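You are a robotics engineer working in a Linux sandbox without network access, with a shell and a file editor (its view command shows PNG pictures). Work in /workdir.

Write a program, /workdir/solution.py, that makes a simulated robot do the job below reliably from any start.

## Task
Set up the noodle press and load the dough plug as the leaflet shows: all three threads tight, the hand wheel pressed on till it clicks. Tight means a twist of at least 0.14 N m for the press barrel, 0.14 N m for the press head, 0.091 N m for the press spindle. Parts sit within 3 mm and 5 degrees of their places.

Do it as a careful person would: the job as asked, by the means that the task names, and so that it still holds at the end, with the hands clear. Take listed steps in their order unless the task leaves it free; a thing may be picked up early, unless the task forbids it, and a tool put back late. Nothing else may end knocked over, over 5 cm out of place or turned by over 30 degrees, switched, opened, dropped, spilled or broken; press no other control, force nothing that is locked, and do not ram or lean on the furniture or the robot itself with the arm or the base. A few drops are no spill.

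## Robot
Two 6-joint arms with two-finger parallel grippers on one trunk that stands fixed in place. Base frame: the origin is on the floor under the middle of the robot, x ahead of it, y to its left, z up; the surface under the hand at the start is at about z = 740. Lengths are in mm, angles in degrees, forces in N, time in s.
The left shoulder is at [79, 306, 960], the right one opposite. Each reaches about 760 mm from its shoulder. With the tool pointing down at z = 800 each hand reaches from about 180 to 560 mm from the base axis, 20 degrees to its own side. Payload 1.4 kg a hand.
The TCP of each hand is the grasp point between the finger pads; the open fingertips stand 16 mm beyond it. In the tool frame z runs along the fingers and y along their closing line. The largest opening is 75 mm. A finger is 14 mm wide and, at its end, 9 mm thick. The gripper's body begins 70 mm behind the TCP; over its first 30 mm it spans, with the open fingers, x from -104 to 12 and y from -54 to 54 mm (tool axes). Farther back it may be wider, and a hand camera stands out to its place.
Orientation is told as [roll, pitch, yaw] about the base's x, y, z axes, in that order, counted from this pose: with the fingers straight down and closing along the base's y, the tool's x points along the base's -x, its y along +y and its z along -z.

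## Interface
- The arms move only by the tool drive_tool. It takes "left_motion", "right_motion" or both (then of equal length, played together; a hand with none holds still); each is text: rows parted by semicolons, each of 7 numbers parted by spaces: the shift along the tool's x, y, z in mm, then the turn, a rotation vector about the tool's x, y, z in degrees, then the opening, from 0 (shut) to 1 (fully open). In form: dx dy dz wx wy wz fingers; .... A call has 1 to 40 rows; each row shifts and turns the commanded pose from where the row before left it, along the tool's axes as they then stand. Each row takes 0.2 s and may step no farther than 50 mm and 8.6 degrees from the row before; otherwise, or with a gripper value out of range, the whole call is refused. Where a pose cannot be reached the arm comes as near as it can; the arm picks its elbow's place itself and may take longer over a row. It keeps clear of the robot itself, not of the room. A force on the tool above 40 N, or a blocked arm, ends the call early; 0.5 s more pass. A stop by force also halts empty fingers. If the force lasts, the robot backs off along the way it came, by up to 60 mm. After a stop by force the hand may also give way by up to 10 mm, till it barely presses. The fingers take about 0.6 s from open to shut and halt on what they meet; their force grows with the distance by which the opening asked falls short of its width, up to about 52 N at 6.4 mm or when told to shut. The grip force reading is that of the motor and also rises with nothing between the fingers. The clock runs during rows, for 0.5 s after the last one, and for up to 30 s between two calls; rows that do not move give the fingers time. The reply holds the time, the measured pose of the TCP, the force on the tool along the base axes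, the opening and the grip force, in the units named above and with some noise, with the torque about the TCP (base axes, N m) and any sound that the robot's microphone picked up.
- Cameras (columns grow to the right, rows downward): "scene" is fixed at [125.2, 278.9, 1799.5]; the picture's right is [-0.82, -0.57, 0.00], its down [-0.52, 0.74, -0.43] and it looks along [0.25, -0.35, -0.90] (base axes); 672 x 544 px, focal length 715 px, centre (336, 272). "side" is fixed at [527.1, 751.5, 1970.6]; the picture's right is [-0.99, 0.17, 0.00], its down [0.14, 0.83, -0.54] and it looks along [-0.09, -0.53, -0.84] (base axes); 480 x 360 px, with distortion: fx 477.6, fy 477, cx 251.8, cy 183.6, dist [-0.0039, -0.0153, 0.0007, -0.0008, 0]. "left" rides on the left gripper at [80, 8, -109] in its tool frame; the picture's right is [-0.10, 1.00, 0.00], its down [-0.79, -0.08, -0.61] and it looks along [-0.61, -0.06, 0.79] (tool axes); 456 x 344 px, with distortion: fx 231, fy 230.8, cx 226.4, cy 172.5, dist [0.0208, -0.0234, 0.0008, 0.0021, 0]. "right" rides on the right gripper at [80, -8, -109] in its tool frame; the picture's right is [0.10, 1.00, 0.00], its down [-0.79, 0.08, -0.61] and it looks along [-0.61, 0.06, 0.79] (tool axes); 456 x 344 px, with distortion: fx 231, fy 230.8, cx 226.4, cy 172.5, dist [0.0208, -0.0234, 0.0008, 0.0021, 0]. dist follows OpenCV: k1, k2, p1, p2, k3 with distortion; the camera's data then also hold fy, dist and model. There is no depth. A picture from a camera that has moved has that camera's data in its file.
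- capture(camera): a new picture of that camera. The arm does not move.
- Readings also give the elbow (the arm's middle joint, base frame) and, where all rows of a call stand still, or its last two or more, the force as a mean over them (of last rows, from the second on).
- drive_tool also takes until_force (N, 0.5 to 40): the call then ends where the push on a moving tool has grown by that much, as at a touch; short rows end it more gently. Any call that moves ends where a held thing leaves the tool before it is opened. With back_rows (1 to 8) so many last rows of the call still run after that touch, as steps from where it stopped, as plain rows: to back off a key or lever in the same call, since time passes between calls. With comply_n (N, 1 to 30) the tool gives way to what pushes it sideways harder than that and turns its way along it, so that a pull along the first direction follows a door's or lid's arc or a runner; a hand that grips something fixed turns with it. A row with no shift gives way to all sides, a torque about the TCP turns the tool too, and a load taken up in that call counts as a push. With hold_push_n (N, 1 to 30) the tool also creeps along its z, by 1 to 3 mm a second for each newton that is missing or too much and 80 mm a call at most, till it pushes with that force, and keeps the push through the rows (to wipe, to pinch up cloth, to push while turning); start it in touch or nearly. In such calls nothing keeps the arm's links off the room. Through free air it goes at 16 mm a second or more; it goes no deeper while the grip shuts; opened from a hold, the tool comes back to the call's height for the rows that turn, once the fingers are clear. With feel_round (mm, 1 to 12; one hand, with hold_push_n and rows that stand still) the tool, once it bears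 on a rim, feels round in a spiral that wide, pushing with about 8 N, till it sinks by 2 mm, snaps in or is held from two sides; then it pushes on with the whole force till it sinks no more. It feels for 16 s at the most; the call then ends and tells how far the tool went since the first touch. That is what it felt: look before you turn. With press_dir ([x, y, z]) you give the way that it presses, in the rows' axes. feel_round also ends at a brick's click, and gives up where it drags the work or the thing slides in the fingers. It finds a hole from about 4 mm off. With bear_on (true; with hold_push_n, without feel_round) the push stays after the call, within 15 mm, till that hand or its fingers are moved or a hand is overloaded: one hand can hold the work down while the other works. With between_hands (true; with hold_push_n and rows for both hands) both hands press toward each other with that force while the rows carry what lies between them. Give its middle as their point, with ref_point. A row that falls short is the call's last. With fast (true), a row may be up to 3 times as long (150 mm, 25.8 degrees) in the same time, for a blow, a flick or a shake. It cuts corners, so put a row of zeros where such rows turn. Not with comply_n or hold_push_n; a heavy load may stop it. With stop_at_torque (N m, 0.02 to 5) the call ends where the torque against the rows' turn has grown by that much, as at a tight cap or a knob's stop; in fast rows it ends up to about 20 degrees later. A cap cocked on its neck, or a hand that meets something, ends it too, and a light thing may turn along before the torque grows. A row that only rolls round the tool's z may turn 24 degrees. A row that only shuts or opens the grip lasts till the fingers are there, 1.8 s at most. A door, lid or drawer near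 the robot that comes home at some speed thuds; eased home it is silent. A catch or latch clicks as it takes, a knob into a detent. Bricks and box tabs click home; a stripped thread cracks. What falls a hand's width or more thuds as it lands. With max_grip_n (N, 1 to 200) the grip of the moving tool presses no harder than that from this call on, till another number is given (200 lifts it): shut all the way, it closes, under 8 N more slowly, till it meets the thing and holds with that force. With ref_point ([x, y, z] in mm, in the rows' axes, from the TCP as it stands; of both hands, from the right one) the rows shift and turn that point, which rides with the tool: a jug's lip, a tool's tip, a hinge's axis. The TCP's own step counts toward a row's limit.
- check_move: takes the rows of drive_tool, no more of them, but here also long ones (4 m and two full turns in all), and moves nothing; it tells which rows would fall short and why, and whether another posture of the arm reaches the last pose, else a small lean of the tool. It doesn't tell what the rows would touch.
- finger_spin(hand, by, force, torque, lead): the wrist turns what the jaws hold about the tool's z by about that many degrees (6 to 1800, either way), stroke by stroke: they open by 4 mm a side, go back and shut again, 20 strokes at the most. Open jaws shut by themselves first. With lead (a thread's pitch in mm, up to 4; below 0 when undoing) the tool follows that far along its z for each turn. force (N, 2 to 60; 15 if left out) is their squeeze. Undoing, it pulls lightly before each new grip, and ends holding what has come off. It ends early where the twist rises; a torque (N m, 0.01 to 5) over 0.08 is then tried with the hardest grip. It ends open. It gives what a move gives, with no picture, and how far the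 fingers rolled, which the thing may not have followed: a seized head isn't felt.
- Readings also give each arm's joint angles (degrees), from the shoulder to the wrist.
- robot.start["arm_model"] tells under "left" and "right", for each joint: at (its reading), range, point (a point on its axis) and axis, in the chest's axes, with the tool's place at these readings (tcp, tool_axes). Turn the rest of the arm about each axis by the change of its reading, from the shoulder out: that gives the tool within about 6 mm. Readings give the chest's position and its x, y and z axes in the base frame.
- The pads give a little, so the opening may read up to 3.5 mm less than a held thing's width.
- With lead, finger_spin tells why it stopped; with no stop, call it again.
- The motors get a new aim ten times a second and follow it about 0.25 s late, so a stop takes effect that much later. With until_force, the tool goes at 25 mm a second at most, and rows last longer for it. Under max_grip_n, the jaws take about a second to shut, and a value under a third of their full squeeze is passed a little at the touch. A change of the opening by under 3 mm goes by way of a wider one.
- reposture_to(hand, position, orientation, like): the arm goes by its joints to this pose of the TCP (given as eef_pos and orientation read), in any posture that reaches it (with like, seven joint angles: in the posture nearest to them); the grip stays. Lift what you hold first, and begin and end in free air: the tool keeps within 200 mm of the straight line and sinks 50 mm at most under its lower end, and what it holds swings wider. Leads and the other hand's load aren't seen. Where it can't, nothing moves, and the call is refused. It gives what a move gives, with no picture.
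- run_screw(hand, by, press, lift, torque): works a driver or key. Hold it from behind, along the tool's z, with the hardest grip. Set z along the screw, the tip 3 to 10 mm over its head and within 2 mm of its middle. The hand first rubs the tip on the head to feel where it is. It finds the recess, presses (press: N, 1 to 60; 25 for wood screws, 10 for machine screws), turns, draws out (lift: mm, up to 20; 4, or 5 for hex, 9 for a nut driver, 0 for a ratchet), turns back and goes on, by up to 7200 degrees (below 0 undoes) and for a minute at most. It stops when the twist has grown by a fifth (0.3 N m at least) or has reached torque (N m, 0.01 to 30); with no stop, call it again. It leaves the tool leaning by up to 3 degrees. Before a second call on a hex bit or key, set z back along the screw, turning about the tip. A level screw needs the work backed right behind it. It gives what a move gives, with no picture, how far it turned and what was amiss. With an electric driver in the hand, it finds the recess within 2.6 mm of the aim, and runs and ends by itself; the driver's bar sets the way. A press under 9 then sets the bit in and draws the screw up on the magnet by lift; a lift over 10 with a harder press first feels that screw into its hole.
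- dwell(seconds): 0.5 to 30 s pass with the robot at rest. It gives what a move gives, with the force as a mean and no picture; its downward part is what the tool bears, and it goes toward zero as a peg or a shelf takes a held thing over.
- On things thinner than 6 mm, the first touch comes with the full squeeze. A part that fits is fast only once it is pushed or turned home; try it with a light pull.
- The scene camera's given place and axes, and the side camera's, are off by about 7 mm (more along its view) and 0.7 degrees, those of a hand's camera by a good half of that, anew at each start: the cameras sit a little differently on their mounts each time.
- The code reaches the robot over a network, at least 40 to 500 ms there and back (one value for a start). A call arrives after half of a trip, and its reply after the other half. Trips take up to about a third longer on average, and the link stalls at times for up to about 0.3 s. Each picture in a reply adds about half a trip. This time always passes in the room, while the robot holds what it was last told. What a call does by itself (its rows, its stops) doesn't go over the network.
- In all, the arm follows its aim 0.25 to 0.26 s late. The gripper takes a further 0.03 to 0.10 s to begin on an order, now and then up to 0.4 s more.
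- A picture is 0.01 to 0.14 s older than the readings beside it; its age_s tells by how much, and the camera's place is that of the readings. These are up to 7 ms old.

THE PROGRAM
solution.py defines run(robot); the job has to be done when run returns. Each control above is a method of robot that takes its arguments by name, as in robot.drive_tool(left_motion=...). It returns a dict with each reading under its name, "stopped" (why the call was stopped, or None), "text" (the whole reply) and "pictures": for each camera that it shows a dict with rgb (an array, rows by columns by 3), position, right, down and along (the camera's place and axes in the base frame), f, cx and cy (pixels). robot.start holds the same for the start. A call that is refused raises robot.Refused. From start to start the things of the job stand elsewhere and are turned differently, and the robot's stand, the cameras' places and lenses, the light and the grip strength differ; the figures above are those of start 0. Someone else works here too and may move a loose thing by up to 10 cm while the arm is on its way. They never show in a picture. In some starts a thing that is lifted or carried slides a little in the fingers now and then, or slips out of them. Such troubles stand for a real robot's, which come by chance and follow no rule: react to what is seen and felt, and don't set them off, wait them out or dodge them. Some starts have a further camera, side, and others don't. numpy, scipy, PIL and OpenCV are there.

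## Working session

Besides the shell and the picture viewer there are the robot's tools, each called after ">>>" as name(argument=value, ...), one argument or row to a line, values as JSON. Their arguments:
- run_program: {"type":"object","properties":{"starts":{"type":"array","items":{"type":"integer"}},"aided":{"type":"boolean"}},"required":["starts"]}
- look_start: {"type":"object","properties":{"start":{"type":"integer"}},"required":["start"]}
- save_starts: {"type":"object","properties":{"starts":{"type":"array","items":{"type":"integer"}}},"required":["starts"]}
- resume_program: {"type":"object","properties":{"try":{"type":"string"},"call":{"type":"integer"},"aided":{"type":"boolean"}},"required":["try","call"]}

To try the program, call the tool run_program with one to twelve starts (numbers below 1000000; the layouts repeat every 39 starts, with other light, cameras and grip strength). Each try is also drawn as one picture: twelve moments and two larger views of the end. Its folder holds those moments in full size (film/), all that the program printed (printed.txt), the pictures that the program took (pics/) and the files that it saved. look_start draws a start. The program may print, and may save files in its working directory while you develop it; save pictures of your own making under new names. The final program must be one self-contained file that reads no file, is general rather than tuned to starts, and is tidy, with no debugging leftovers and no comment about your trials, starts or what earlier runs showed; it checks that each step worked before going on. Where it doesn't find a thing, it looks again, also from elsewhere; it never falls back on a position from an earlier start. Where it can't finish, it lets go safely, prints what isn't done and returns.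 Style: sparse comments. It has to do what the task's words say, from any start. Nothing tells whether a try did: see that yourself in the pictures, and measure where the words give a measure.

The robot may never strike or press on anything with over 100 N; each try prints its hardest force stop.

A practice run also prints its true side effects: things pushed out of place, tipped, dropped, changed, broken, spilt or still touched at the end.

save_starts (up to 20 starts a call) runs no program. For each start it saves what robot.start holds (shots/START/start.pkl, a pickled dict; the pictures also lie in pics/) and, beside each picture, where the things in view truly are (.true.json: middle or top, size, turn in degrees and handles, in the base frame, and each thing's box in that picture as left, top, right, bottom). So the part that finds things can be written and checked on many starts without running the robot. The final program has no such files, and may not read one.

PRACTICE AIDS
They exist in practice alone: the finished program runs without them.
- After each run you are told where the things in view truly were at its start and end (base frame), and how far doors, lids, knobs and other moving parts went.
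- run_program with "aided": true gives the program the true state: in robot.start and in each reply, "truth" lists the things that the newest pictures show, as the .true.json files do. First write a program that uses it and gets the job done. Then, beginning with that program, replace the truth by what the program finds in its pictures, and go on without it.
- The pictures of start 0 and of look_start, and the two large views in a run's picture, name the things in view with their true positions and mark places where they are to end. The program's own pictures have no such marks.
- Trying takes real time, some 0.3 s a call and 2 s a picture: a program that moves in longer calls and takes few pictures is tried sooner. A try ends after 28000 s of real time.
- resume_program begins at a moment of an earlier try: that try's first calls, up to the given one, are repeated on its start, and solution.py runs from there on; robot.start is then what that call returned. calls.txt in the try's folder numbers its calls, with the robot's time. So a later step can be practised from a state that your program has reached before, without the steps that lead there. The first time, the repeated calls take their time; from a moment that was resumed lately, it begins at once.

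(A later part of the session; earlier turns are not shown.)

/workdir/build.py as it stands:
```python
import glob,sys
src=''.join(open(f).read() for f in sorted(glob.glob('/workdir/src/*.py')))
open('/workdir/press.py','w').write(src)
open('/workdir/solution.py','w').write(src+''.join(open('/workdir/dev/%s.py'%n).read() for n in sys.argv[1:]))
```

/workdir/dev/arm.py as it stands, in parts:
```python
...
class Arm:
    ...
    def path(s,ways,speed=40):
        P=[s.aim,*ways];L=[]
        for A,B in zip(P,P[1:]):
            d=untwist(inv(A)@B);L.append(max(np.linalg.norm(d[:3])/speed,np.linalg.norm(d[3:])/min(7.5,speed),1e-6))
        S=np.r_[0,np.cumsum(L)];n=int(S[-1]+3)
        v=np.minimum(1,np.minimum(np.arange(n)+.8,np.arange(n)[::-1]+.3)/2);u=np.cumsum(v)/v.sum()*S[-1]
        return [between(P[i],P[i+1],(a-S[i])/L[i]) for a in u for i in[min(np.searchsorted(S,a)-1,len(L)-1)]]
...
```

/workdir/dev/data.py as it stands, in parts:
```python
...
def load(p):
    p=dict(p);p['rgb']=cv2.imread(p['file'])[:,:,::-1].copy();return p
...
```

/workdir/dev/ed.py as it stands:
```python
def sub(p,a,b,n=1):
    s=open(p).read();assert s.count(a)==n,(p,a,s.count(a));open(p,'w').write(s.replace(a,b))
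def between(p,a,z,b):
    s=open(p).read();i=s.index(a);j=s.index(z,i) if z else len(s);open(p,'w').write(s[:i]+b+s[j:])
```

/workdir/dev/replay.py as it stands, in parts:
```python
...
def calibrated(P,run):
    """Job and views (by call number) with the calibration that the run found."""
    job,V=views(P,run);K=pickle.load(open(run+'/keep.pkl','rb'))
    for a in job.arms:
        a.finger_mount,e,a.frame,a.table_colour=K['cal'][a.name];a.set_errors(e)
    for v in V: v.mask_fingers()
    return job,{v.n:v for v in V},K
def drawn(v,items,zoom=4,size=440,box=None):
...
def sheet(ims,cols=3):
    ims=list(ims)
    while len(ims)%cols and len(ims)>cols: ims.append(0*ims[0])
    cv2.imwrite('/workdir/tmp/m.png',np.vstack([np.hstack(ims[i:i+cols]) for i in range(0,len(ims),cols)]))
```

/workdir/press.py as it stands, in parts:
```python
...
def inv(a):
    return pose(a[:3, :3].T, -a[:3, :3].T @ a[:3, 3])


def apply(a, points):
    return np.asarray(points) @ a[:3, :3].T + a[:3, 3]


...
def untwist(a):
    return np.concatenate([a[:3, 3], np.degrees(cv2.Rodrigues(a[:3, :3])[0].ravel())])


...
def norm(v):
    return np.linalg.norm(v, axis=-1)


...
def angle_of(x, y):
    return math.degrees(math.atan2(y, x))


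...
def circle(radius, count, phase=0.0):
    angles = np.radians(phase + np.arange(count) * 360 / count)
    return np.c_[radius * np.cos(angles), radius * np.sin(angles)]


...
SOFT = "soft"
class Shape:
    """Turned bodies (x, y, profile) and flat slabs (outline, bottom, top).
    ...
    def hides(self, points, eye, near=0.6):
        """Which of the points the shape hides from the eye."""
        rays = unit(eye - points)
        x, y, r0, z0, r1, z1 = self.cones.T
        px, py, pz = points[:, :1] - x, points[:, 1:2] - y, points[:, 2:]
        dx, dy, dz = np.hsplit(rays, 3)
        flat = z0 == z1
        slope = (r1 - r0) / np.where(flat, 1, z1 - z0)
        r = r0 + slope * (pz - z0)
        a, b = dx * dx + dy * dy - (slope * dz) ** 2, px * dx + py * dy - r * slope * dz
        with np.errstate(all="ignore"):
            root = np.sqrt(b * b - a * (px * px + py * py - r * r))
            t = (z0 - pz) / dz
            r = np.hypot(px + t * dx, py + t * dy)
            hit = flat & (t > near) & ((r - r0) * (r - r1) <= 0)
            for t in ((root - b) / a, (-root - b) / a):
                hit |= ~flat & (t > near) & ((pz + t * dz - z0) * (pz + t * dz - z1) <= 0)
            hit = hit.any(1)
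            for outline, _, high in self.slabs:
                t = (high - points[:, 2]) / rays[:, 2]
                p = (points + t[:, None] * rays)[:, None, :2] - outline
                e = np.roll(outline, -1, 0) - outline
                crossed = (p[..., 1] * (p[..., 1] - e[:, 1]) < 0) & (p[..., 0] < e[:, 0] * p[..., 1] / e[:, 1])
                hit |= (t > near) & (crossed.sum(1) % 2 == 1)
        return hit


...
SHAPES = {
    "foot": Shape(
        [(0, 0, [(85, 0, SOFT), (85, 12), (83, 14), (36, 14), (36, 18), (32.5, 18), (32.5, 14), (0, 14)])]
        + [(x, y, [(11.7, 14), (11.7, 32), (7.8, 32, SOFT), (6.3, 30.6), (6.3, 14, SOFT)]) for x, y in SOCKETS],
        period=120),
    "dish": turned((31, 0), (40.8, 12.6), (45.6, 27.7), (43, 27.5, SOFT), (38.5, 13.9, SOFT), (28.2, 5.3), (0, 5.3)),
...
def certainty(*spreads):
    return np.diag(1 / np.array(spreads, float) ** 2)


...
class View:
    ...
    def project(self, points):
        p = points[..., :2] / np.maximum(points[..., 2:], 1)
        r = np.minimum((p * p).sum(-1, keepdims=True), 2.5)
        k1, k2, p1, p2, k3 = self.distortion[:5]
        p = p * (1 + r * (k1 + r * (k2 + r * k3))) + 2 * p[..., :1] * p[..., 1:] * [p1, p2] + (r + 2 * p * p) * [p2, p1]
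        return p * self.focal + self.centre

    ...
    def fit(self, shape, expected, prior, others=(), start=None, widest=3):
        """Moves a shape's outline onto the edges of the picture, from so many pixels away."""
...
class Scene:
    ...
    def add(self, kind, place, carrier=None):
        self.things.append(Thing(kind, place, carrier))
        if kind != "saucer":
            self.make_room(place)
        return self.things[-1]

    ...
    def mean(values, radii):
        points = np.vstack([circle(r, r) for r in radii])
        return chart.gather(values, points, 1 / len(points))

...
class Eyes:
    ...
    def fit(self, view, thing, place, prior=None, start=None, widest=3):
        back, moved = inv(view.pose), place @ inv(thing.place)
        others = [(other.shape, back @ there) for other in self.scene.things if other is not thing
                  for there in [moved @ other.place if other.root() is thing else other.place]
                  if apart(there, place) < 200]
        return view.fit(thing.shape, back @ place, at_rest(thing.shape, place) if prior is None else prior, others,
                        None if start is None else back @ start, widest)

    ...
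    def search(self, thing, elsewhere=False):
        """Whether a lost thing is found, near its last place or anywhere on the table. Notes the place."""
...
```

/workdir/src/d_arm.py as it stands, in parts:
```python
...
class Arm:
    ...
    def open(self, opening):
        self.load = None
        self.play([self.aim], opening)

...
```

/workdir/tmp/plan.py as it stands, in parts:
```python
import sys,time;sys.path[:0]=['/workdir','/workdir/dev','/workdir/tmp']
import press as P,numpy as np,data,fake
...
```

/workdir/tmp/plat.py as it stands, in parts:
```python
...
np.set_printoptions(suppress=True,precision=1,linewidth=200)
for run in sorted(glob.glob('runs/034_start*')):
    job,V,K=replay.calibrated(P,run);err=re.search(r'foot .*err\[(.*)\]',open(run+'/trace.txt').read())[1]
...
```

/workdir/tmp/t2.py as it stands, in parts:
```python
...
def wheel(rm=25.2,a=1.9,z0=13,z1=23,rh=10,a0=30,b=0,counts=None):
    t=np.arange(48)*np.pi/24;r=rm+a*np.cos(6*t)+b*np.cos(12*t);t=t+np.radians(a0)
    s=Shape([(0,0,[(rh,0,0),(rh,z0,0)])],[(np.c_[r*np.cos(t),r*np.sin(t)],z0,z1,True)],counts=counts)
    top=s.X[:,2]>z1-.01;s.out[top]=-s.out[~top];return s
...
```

View /workdir/tmp/m.png

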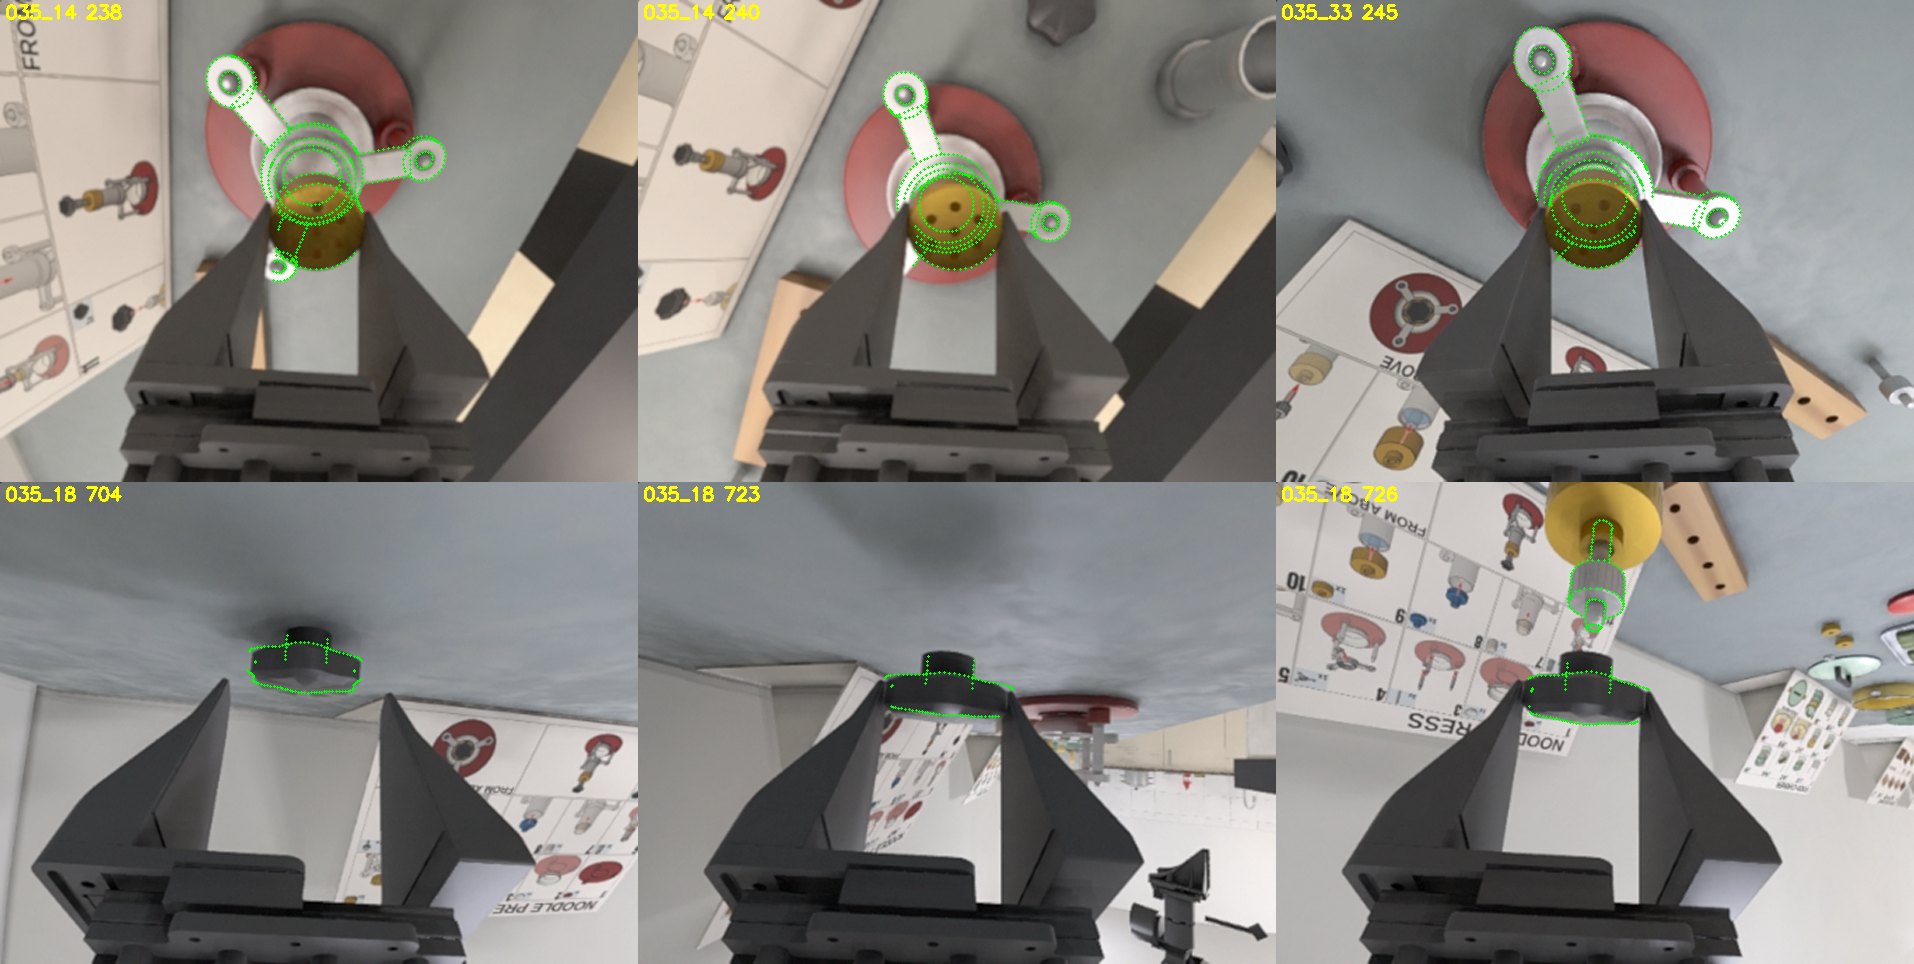

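```bash
cd /workdir && cat > tmp/sl.py <<'E'
import sys,glob,re,numpy as np
np.set_printoptions(suppress=True,precision=1,linewidth=200)
n=0
for f in sum((sorted(glob.glob(f'runs/{r}_start*/trace.txt')) for r in sys.argv[1:]),[]):
    for l in open(f):
        m=re.search(r'======== (\w+)',l)
        if m: k=m[1]
        if 'take_hold' in l: prev=None
        m=re.search(r'  load q(\S+)/(\d+) best(\S+) .*d \[(.*?)\] \[.*?\] y\S+ l(\S+) true\[.*?\] t(\d+) err\[(.*?)\]',l)
        if m:
            n+=1;d=np.array(m[4].split(),float)
            if 'slid' in l or 'poor' in l or abs(float(m[5])-int(m[6]))>3: print(f[5:-10],k,l[:5],'q',m[1],m[3],'slid' if 'slid' in l else '    ',d,'lean',m[5],'true',m[6],'errz',m[7].split()[2])
print(n)
E
python tmp/sl.py 031 032 034 035 | grep -v 035_start18 | grep -v 034_start15
```

```text
031_start0 cradle  250  q 0.49 0.57      [0. 0. 0. 0. 0. 0.] lean 0.3 true 9 errz 14.3
032_start0 die  230  q 0.88 0.89      [-0.7  0.1  0.7 -1.1  4.   0. ] lean 4.9 true 1 errz -1.2
032_start1 dish   89  q 0.76 0.81 slid [ 3.2  3.2 -4.4  3.9 -5.1 -1.3] lean 6.3 true 1 errz -2.7
032_start1 dish   94  q 0.81 0.81      [ 0.1  0.2 -0.2  0.4  0.2 -0.1] lean 0.4 true 6 errz 2.3
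032_start10 dish   88  q 0.73 0.82 slid [ 2.4  3.8  5.6  5.1 -3.9 -1.4] lean 6.3 true 7 errz 7.8
032_start11 leg  106  q 0.81 0.84 slid [ 0.5  2.2 -0.1  3.3 -0.1 -0. ] lean 4.4 true 1 errz -1.9
032_start11 leg  112  q 0.84 0.87 slid [-0.4 -3.9  1.  -3.5  0.3  0.1] lean 3.4 true 3 errz -1.1
032_start4 dish  146  q 0.77 0.82 slid [ 2.2 -0.7 -5.2 -0.5 -4.  -0.4] lean 3.9 true 3 errz 0.1
032_start4 dish  149  q 0.81 0.81      [ 0.2  0.1 -0.3  0.2  0.  -0.1] lean 0.4 true 5 errz 2.7
032_start4 dish  190  q 0.78 0.80 slid [-0.1 -0.1  0.   0.   0.1  0. ] lean 0.3 true 1 errz 1.0
032_start4 dish  250  q 0.80 0.81 slid [-0.3 -0.  -1.  -0.7  0.9 -0.1] lean 1.2 true 1 errz -0.0
032_start4 dish  282  q 0.76 0.77 slid [ 0.9  4.2 -1.7  7.4 -2.9  0.5] lean 6.9 true 4 errz 0.8
032_start4 dish  286  q 0.79 0.82 slid [-5.1 -3.9  6.9 -4.   5.9  1.5] lean 7.2 true 6 errz 9.5
032_start4 dish  302  q 0.78 0.79 slid [ 4.9  3.8 -3.4  0.6 -0.  -5. ] lean 0.7 true 1 errz 1.2
032_start4 dish  309  q 0.78 0.80 slid [ 3.1  2.1 -1.8 -0.   0.7 -2.4] lean 0.6 true 0 errz -0.2
032_start4 dish  318  q 0.77 0.78 slid [ 3.   2.1 -1.7 -0.1  0.8 -2.2] lean 0.9 true 0 errz 0.7
032_start7 dish   96  q 0.79 0.82 slid [ 2.3  5.6 -5.6  6.1 -2.7 -2. ] lean 6.6 true 1 errz -2.5
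032_start7 dish  100  q 0.81 0.82      [ 0.2  0.3 -0.4  0.1 -0.1 -0.2] lean 0.4 true 6 errz 0.7
032_start8 dish   90  q 0.73 0.82 slid [-0.3  1.8  1.6 -3.4  4.9 -3.2] lean 6.4 true 6 errz 6.4
032_start9 dish  131  q 0.80 0.81 slid [-6.5  0.1  4.8  6.4  6.   2.7] lean 9.5 true 6 errz 9.5
032_start9 dish  150  q 0.69 0.73 slid [ 1.5  1.  -1.4  0.5 -0.4 -0.9] lean 0.6 true 1 errz 1.4
032_start9 dish  153  q 0.70 0.72 slid [ 3.2  1.6 -1.9 -1.6 -0.2 -2.4] lean 1.5 true 1 errz -0.8
034_start1 die  225  q 0.85 0.88 slid [-1.4 -0.6  1.5 -2.8  4.3  0. ] lean 5.9 true 1 errz -0.8
034_start1 die  228  q 0.87 0.89      [ 0.1  0.1 -0.3 -0.1  0.2 -0. ] lean 0.5 true 5 errz 0.3
034_start1 die  232  q 0.85 0.85      [-0.3 -0.2  0.4 -0.1  0.1  0. ] lean 0.5 true 5 errz 0.4
034_start18 leg  120  q 0.86 0.89 slid [-0.7 -8.4 -2.1 -1.6  1.   0.4] lean 1.2 true 1 errz -0.4
034_start4 leg  143  q 0.68 0.89 slid [  0.6  -4.5 -15.2  -3.8  -0.4  -0. ] lean 2.9 true 0 errz 3.5
034_start4 barrel  321  q 0.80 0.82 slid [-0.1  0.   0.   0.1 -0.   0. ] lean 1.5 true 2 errz 0.8
034_start4 wheel  564  q 0.83 0.86 slid [ 0.1  0.2  1.1  0.9 -1.6 -0.4] lean 0.9 true 1 errz 1.7
034_start8 leg  114  q 0.88 0.89      [ 0.6 -0.4  0.1 -0.3 -0.3  0. ] lean 0.6 true 4 errz 1.0
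034_start8 leg  180  q 0.85 0.88 slid [ -2.2 -10.3  -2.8  -1.9  -0.2  -0.2] lean 0.6 true 1 errz -2.2
034_start9 leg  181  q 0.86 0.89 slid [-1.3 -4.   0.2 -2.8  0.9  0.1] lean 1.9 true 0 errz -0.8
035_start14 die  238  q 0.76 0.86 slid [  0.7   0.1   2.4  10.7 -10.8  -0. ] lean 15.9 true 1 errz 0.2
035_start14 die  240  q 0.86 0.90 slid [ -1.2  -0.4  -2.3 -10.3  10.5   0.1] lean 13.7 true 14 errz 4.5
035_start14 piston  362  q 0.76 0.79 slid [ 0.5 -0.2 -0.3  0.2 -1.1 -0. ] lean 1.2 true 1 errz -1.1
035_start14 wheel  560  q 0.86 0.90 slid [ 1.6 -1.  -1.3 -0.4 -1.1  1.2] lean 0.9 true 2 errz -0.2
035_start22 piston  355  q 0.85 0.87 slid [ 0.1 -0.1  0.4 -0.1 -0.4 -0.1] lean 0.5 true 0 errz 0.8
035_start23 die  336  q 0.87 0.90 slid [-1.3 -0.3  1.6 -1.6  5.3  0. ] lean 5.5 true 0 errz 0.9
035_start23 die  340  q 0.84 0.86      [-0.4 -0.1  0.2 -0.1  0.6  0. ] lean 0.5 true 5 errz 3.2
035_start25 leg  275  q 0.72 0.75 slid [-0.7 -0.9 -1.   2.4 -1.2  0.1] lean 3.4 true 2 errz -1.2
035_start25 die  335  q 0.87 0.90 slid [  1.   -1.6   1.3 -16.  -16.1  -0.1] lean 22.6 true 1 errz -0.0
035_start25 die  337  q 0.84 0.87 slid [-1.2  1.8 -0.4 15.9 15.9 -0.1] lean 21.2 true 22 errz 7.5
035_start3 piston  403  q 0.75 0.78 slid [-1.6 -0.1 -0.1  0.3  5.6  0. ] lean 5.6 true 1 errz -1.7
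035_start3 piston  406  q 0.79 0.82 slid [ 1.6  0.1 -0.1  0.5 -5.1  0. ] lean 5.2 true 5 errz -0.9
035_start33 die  245  q 0.86 0.89 slid [  0.3   0.1   3.  -10.1 -10.    0.1] lean 14.3 true 0 errz 0.9
035_start33 die  248  q 0.83 0.88 slid [-1.3  0.9 -1.5 14.4 14.4 -0.1] lean 18.8 true 13 errz 3.3
035_start33 die  268  q 0.87 0.87      [-0.  -0.1 -0.1 -0.1  0.  -0. ] lean 0.1 true 6 errz 0.3
035_start5 die  292  q 0.86 0.89 slid [-1.   0.   1.3 -0.1  5.9  0. ] lean 6.1 true 1 errz -0.7
035_start5 die  298  q 0.85 0.85      [-0.5  0.1  0.3  0.   0.7  0. ] lean 0.8 true 5 errz 1.4
1106
```

```bash
cd /workdir && for a in 034_start18:120 034_start8:180 034_start9:181 034_start4:143 032_start11:106; do r=${a%:*}; n=${a#*:}; awk -v n=$n '$1>=n-8&&$1<=n+14&&/load|track (foot|leg)|sink/' runs/$r/trace.txt | cut -c1-165; echo; done
```

```text
 115  217.0   track leg True q0.84/105 [622.5 203.2 746.8] y74 l0.9 true[612 205 746] t0 err[10.5 -1.8 0.8]
 120  224.8   load q0.86/82 best0.89 of 81  !! slid d [-0.7 -8.4 -2.1 -1.6 1.0 0.4] [624.9 200.5 774.6] y74 l1.2 true[609 205 775] t1 err[15.9 -4.5 -0.4]
 123  233.0   load q0.88/81 best0.88 of 81   d [0.0 -0.3 -0.0 0.0 0.0 0.0] [598.9 16.4 806.7] y58 l1.2 true[586 19 807] t3 err[12.9 -2.6 -0.3]
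 123  233.0   track foot True q0.89/158 [536.3 18.9 740.1] y-3 l0.3 true[523 21 740] t0 err[13.3 -2.1 0.1]
 129  243.8   load q0.88/81 best0.88 of 81   d [0.0 0.0 -0.1 0.2 -0.0 -0.0] [603.2 17.2 782.7] y58 l0.1 true[590 21 783] t1 err[13.2 -3.8 -0.3]
 129  243.8   track foot True q0.89/166 [536.4 19.2 739.3] y-3 l0.1 true[523 21 740] t0 err[13.4 -1.8 -0.7]

 174  364.3   track leg True q0.81/100 [525.2 155.8 746.7] y88 l0.2 true[542 153 746] t0 err[-16.8 2.8 0.7]
 180  374.2   load q0.85/82 best0.88 of 81  !! slid d [-2.2 -10.3 -2.8 -1.9 -0.2 -0.2] [530.3 154.6 770.8] y88 l0.6 true[538 153 773] t1 err[-7.7 1.6 -2.2]
 183  381.9   load q0.85/81 best0.85 of 81   d [0.2 -0.0 0.3 0.2 -0.2 -0.1] [458.3 -106.9 810.5] y60 l1.0 true[468 -106 811] t2 err[-9.7 -0.9 -0.5]
 183  381.9   track foot True q0.77/373 best0.77 of 8 [473.0 -175.2 739.8] y100 l0.2 true[483 -173 740] t0 err[-10.0 -2.2 -0.2]
 187  390.3   load q0.87/83 best0.87 of 81   d [0.1 0.5 0.1 0.4 -0.1 -0.0] [460.5 -109.7 780.4] y60 l0.3 true[470 -109 781] t1 err[-9.5 -0.7 -0.6]
 187  390.3   track foot True q0.74/365 best0.75 of 8 [473.4 -174.3 739.7] y101 l0.3 true[483 -173 740] t0 err[-9.6 -1.3 -0.3]

 178  342.3   load q0.88/81 best0.89 of 81   d [0.4 1.5 0.1 1.0 -0.3 -0.0] [578.2 186.5 769.8] y88 l2.7 true[595 180 771] t1 err[-16.8 6.5 -1.2]
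 181  349.5   load q0.86/81 best0.89 of 81  !! slid d [-1.3 -4.0 0.2 -2.8 0.9 0.1] [404.0 -55.9 806.2] y56 l1.9 true[416 -58 807] t0 err[-12.0 2.1 -0.8]
 181  349.5   track foot True q0.80/415 [431.8 -116.9 740.0] y-4 l0.3 true[443 -120 740] t0 err[-11.2 3.1 0.0]
 187  360.0   load q0.89/81 best0.89 of 81   d [0.2 0.4 0.2 0.1 -0.0 -0.0] [402.7 -56.6 781.9] y56 l0.3 true[414 -62 782] t2 err[-11.3 5.4 -0.1]
 187  360.0   track foot True q0.77/388 best0.78 of 8 [433.4 -115.2 740.0] y-4 l0.1 true[443 -120 740] t0 err[-9.6 4.8 0.0]

 138  303.8   track leg True q0.86/96 [455.0 384.6 745.5] y98 l0.4 true[453 375 746] t0 err[2.0 9.6 -0.5]
 143  312.9   load q0.68/68 best0.89 of 81  !! slid d [0.6 -4.5 -15.2 -3.8 -0.4 -0.0] [456.0 384.9 761.5] y98 l2.9 true[453 376 758] t0 err[3.0 8.9 3.5]
 146  324.0   load q0.88/88 best0.88 of 81   d [-0.5 2.3 -0.5 1.7 0.3 0.0] [280.3 -22.1 811.2] y13 l1.6 true[275 -30 808] t3 err[5.3 7.9 3.2]
 146  324.0   track foot True q0.86/273 [300.0 38.8 739.7] y12 l0.3 true[295 33 740] t0 err[5.0 5.8 -0.3]
 152  335.8   load q0.88/89 best0.88 of 81   d [0.3 -0.4 -0.6 -0.5 -0.2 -0.0] [279.9 -24.0 780.0] y12 l0.4 true[273 -32 776] t1 err[6.9 8.0 4.0]
 152  335.8   track foot True q0.85/261 [301.0 40.2 740.3] y12 l0.5 true[295 33 740] t0 err[6.0 7.2 0.3]

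  98  204.8   track leg True q0.78/95 [504.4 262.6 748.0] y91 l0.1 true[496 268 746] t0 err[8.4 -5.4 2.0]
 101  209.8   track leg True q0.81/96 [508.8 263.2 744.1] y92 l0.2 true[496 268 746] t0 err[12.8 -4.8 -1.9]
 106  217.3   load q0.81/79 best0.84 of 81  !! slid d [0.5 2.2 -0.1 3.3 -0.1 -0.0] [502.2 263.4 773.1] y92 l4.4 true[493 269 775] t1 err[9.2 -5.6 -1.9]
 112  231.4   load q0.84/82 best0.87 of 81  !! slid d [-0.4 -3.9 1.0 -3.5 0.3 0.1] [435.4 -86.5 783.9] y45 l3.4 true[422 -79 785] t3 err[13.4 -7.5 -1.1]
 112  231.4   track foot True q0.84/149 [385.7 -35.7 739.9] y76 l0.1 true[375 -32 740] t0 err[10.7 -3.7 -0.1]
 116  238.5   load q0.85/80 best0.86 of 81   d [0.0 0.5 0.0 0.2 0.0 0.0] [432.5 -80.8 781.4] y46 l0.2 true[422 -75 783] t0 err[10.5 -5.8 -1.6]
 116  238.5   track foot True q0.82/149 [384.9 -36.0 740.0] y75 l0.2 true[375 -32 740] t0 err[9.9 -4.0 0.0]
```

```bash
cd /workdir && cat > tmp/wv.py <<'E'
import sys,glob,re;sys.path[:0]=['/workdir','/workdir/dev']
import press as P,numpy as np,replay,cv2,pickle
S=[]
for run in sorted(glob.glob('runs/035_start*'))+sorted(glob.glob('runs/034_start*')):
    job,V,K=replay.calibrated(P,run);seen=set()
    for f in K['fits']:
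        if f[1]=='wheel' and f[0] not in seen and P.norm(f[3][:3,3])<200 and f[4]>.58:
            seen.add(f[0]);v=V[f[0]];eye=P.inv(f[3])[:3,3]-[0,0,18]
            S.append((P.angle_of(np.hypot(*eye[:2]),eye[2]),run,v,f[3],f[4],f[7] is not None))
S.sort(key=lambda s:s[0]);print(len(S),[(round(s[0]),round(float(s[4]),2)) for s in S[::4]])
for s in S: s[2].arm.link=None
pickle.dump(S,open('tmp/wheel.pkl','wb'))
ims=[]
for s in [S[i] for i in (0,2,8,16,22,26,30,36,44,60,80,len(S)-1)]:
    v=s[2];c=v.project(P.apply(s[3],[0,0,14]));r=60;im=cv2.getRectSubPix((255*(v.rgb[:,:,::-1]/255)**.45).astype(np.uint8),(2*r,2*r),tuple(map(float,c)));im=cv2.resize(im,None,fx=4,fy=4,interpolation=cv2.INTER_CUBIC)[::-1,::-1].copy()
    cv2.putText(im,'%d'%s[0],(5,18),0,.6,(0,255,255),2);ims.append(im)
replay.sheet(ims,4)
E
python tmp/wv.py
```

```text
127 [(8, 0.79), (10, 0.78), (10, 0.78), (11, 0.72), (15, 0.73), (17, 0.65), (20, 0.72), (24, 0.77), (37, 0.88), (37, 0.89), (37, 0.86), (38, 0.9), (38, 0.88), (38, 0.91), (38, 0.91), (38, 0.9), (38, 0.9), (39, 0.9), (40, 0.9), (41, 0.86), (42, 0.88), (43, 0.82), (43, 0.89), (44, 0.9), (44, 0.91), (45, 0.89), (45, 0.82), (46, 0.91), (46, 0.91), (49, 0.9), (51, 0.86), (53, 0.86)]
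```

View /workdir/tmp/m.png

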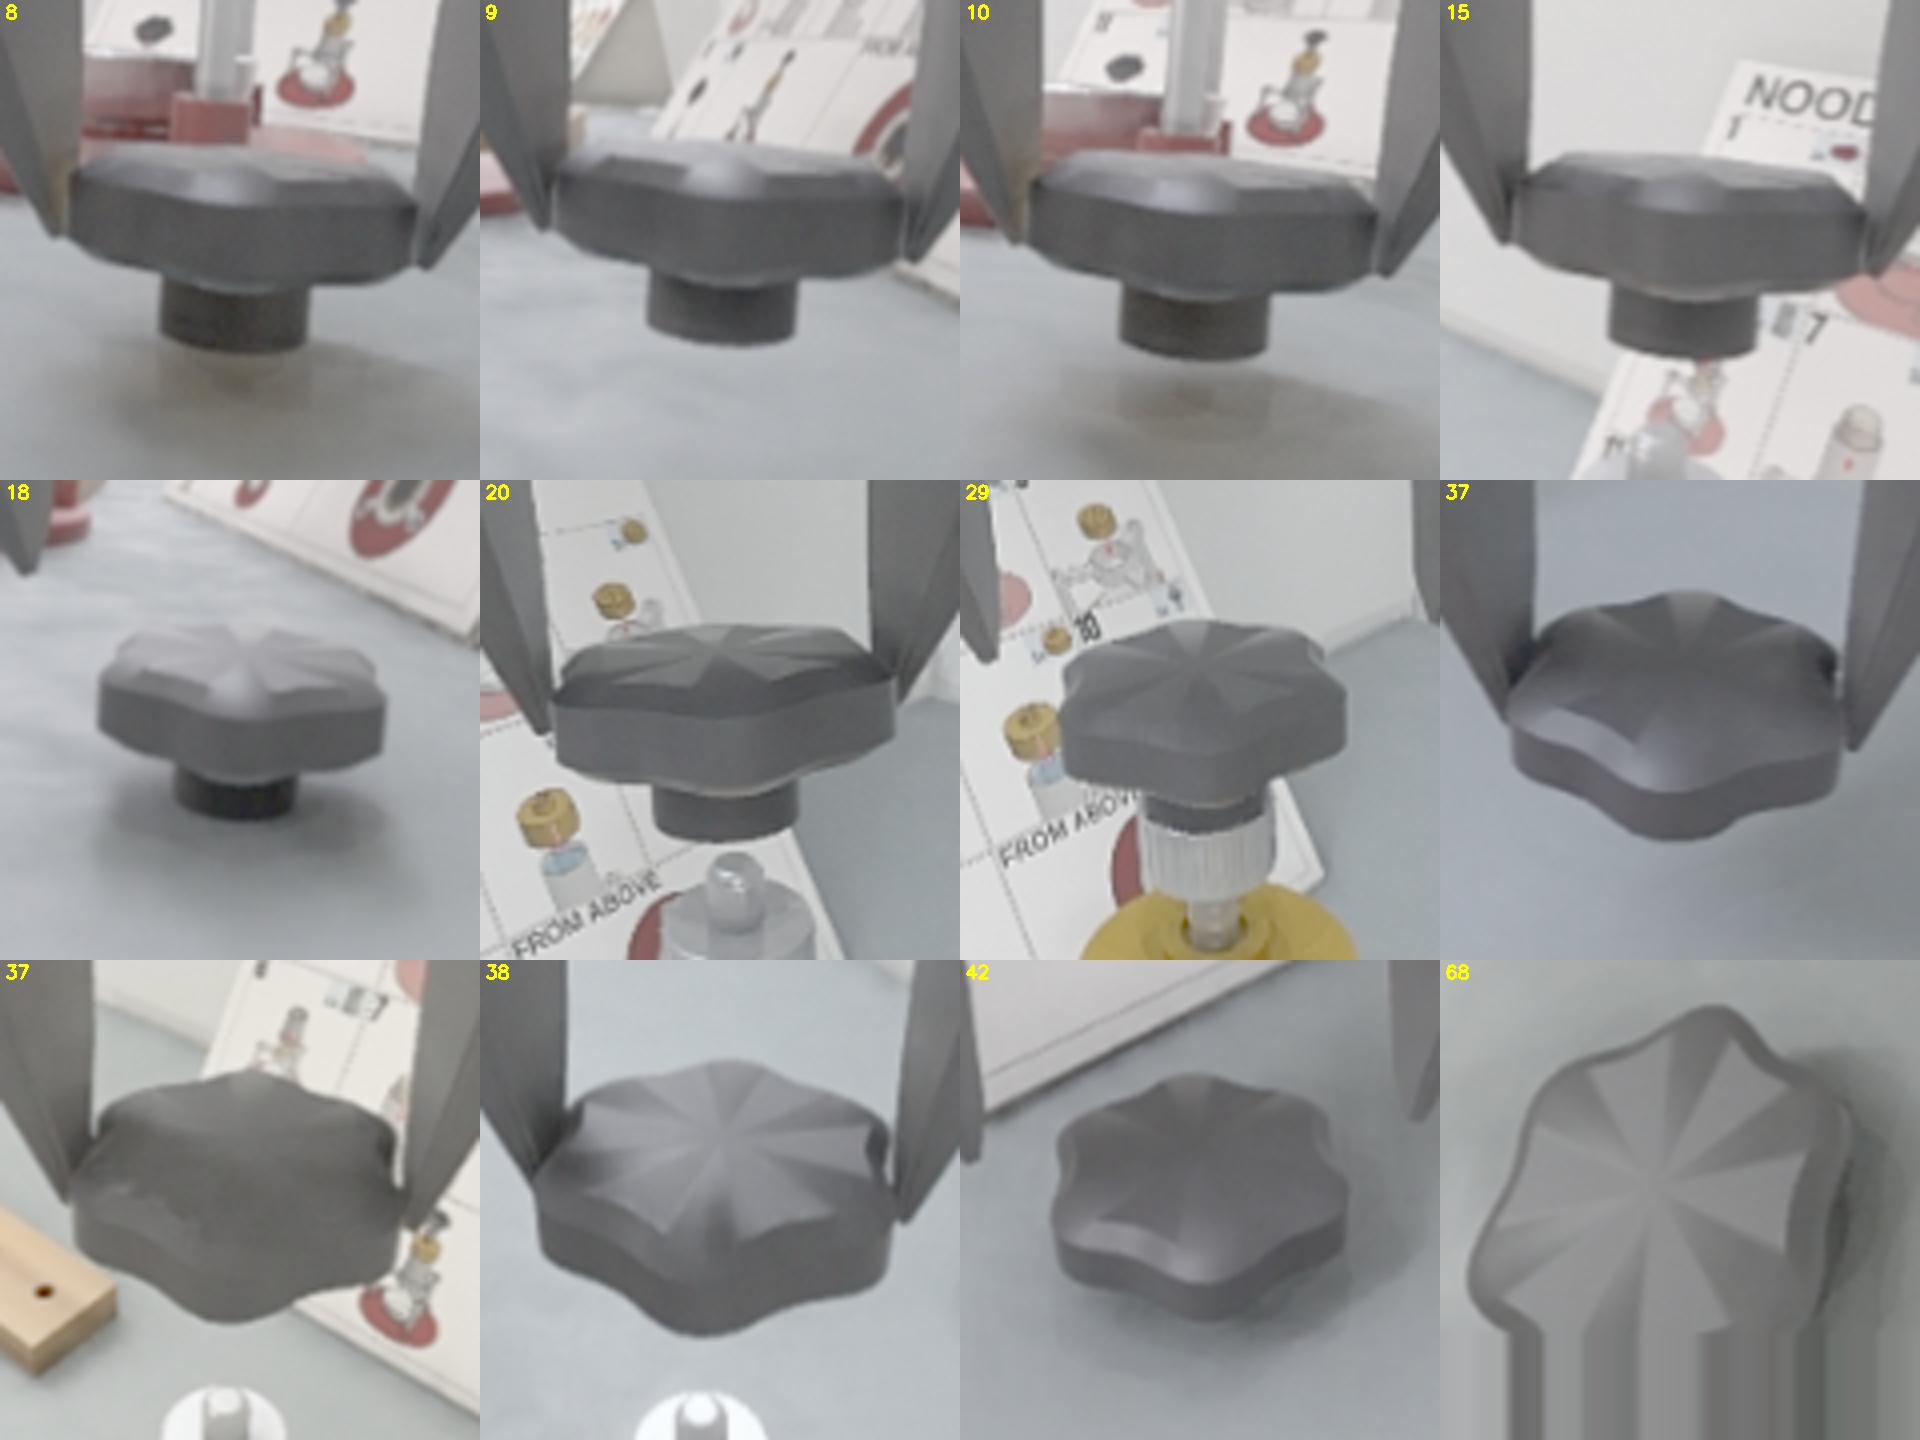

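```bash
cd /workdir && python - <<'E'
import sys;sys.path.insert(0,'dev')
from ed import *
sub('src/b_shapes.py','''            for outline, _, high in self.slabs:
                t = (high - points[:, 2]) / rays[:, 2]
''','''            for outline, level in ((outline, level) for outline, *levels in self.slabs for level in set(levels)):
                t = (level - points[:, 2]) / rays[:, 2]
''')
E
python build.py hook trace wraps; cat > tmp/wf.py <<'E'
import sys;sys.path[:0]=['/workdir','/workdir/dev']
import press as P,numpy as np,replay,cv2,pickle
S=pickle.load(open('tmp/wheel.pkl','rb'));S=S[:32:2]+S[32::6];SOFT=P.SOFT
def mk(p):
    R,A,lo,hi,sc,top,hr=p;o=P.circle(1,48)*(R-A*np.cos(np.arange(48)*np.pi/4))[:,None]
    return P.Shape([(0,0,[(hr,0),(hr,12,SOFT)])],[(o,lo,hi),(o*sc,top,top)],[(0,0,28,14,27)],period=60)
at=[s[3] for s in S]
def ev(sh,update=False,w=1.3):
    F=[s[2].fit(sh,a,P.certainty(4,4,4,4,4,5),widest=w) for s,a in zip(S,at)]
    if update: at[:]=[f.pose for f in F]
    return np.array([f.quality for f in F])
np.set_printoptions(suppress=True,precision=2,linewidth=200)
print(ev(P.SHAPES['wheel']))
p=np.array([26.3,2,14.15,22.55,.85,26,10]);ev(mk(p),True,4);b=ev(mk(p),True);print(b)
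st=np.array([0,.2,.4,.4,.02,.4,.25])
for it in range(4):
    for i in range(1,7):
        for sg in (1,-1):
            q=p.copy();q[i]+=sg*st[i];c=ev(mk(q))
            if c.mean()>b.mean(): p=q;b=ev(mk(p),True);break
    print(p,b.mean())
    if it: st=st*.6
print(b);print(np.array([P.untwist(P.inv(s[3])@a) for s,a in zip(S,at)])[16:].mean(0))
replay.sheet([replay.drawn(S[i][2],[(mk(p),at[i])]) for i in (0,4,9,11,13,17,22,30)],4)
E
python tmp/wf.py
```

```text
[0.82 0.69 0.83 0.83 0.83 0.81 0.77 0.75 0.81 0.79 0.81 0.83 0.81 0.83 0.84 0.9  0.9  0.91 0.91 0.91 0.91 0.9  0.9  0.89 0.89 0.82 0.9  0.92 0.82 0.91 0.9  0.89]
[0.78 0.72 0.79 0.78 0.79 0.78 0.77 0.75 0.72 0.74 0.65 0.73 0.74 0.75 0.65 0.71 0.76 0.79 0.72 0.74 0.75 0.82 0.79 0.66 0.71 0.63 0.67 0.73 0.67 0.79 0.79 0.79]
[26.3   1.8  13.75 22.95  0.87 25.6  10.25] 0.7584809566964484
[26.3   2.   13.35 23.35  0.89 25.6  10.5 ] 0.7663625721532669
[26.3   1.88 13.11 23.59  0.89 25.6  10.65] 0.772193888826542
[26.3   1.88 13.11 23.59  0.89 25.6  10.65] 0.772193888826542
[0.83 0.79 0.84 0.84 0.86 0.85 0.83 0.78 0.84 0.85 0.68 0.71 0.75 0.77 0.65 0.73 0.79 0.8  0.73 0.75 0.77 0.81 0.8  0.71 0.74 0.7  0.68 0.75 0.69 0.8  0.8  0.79]
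[-2.18  1.61  1.68  1.46  1.3   0.38]
```

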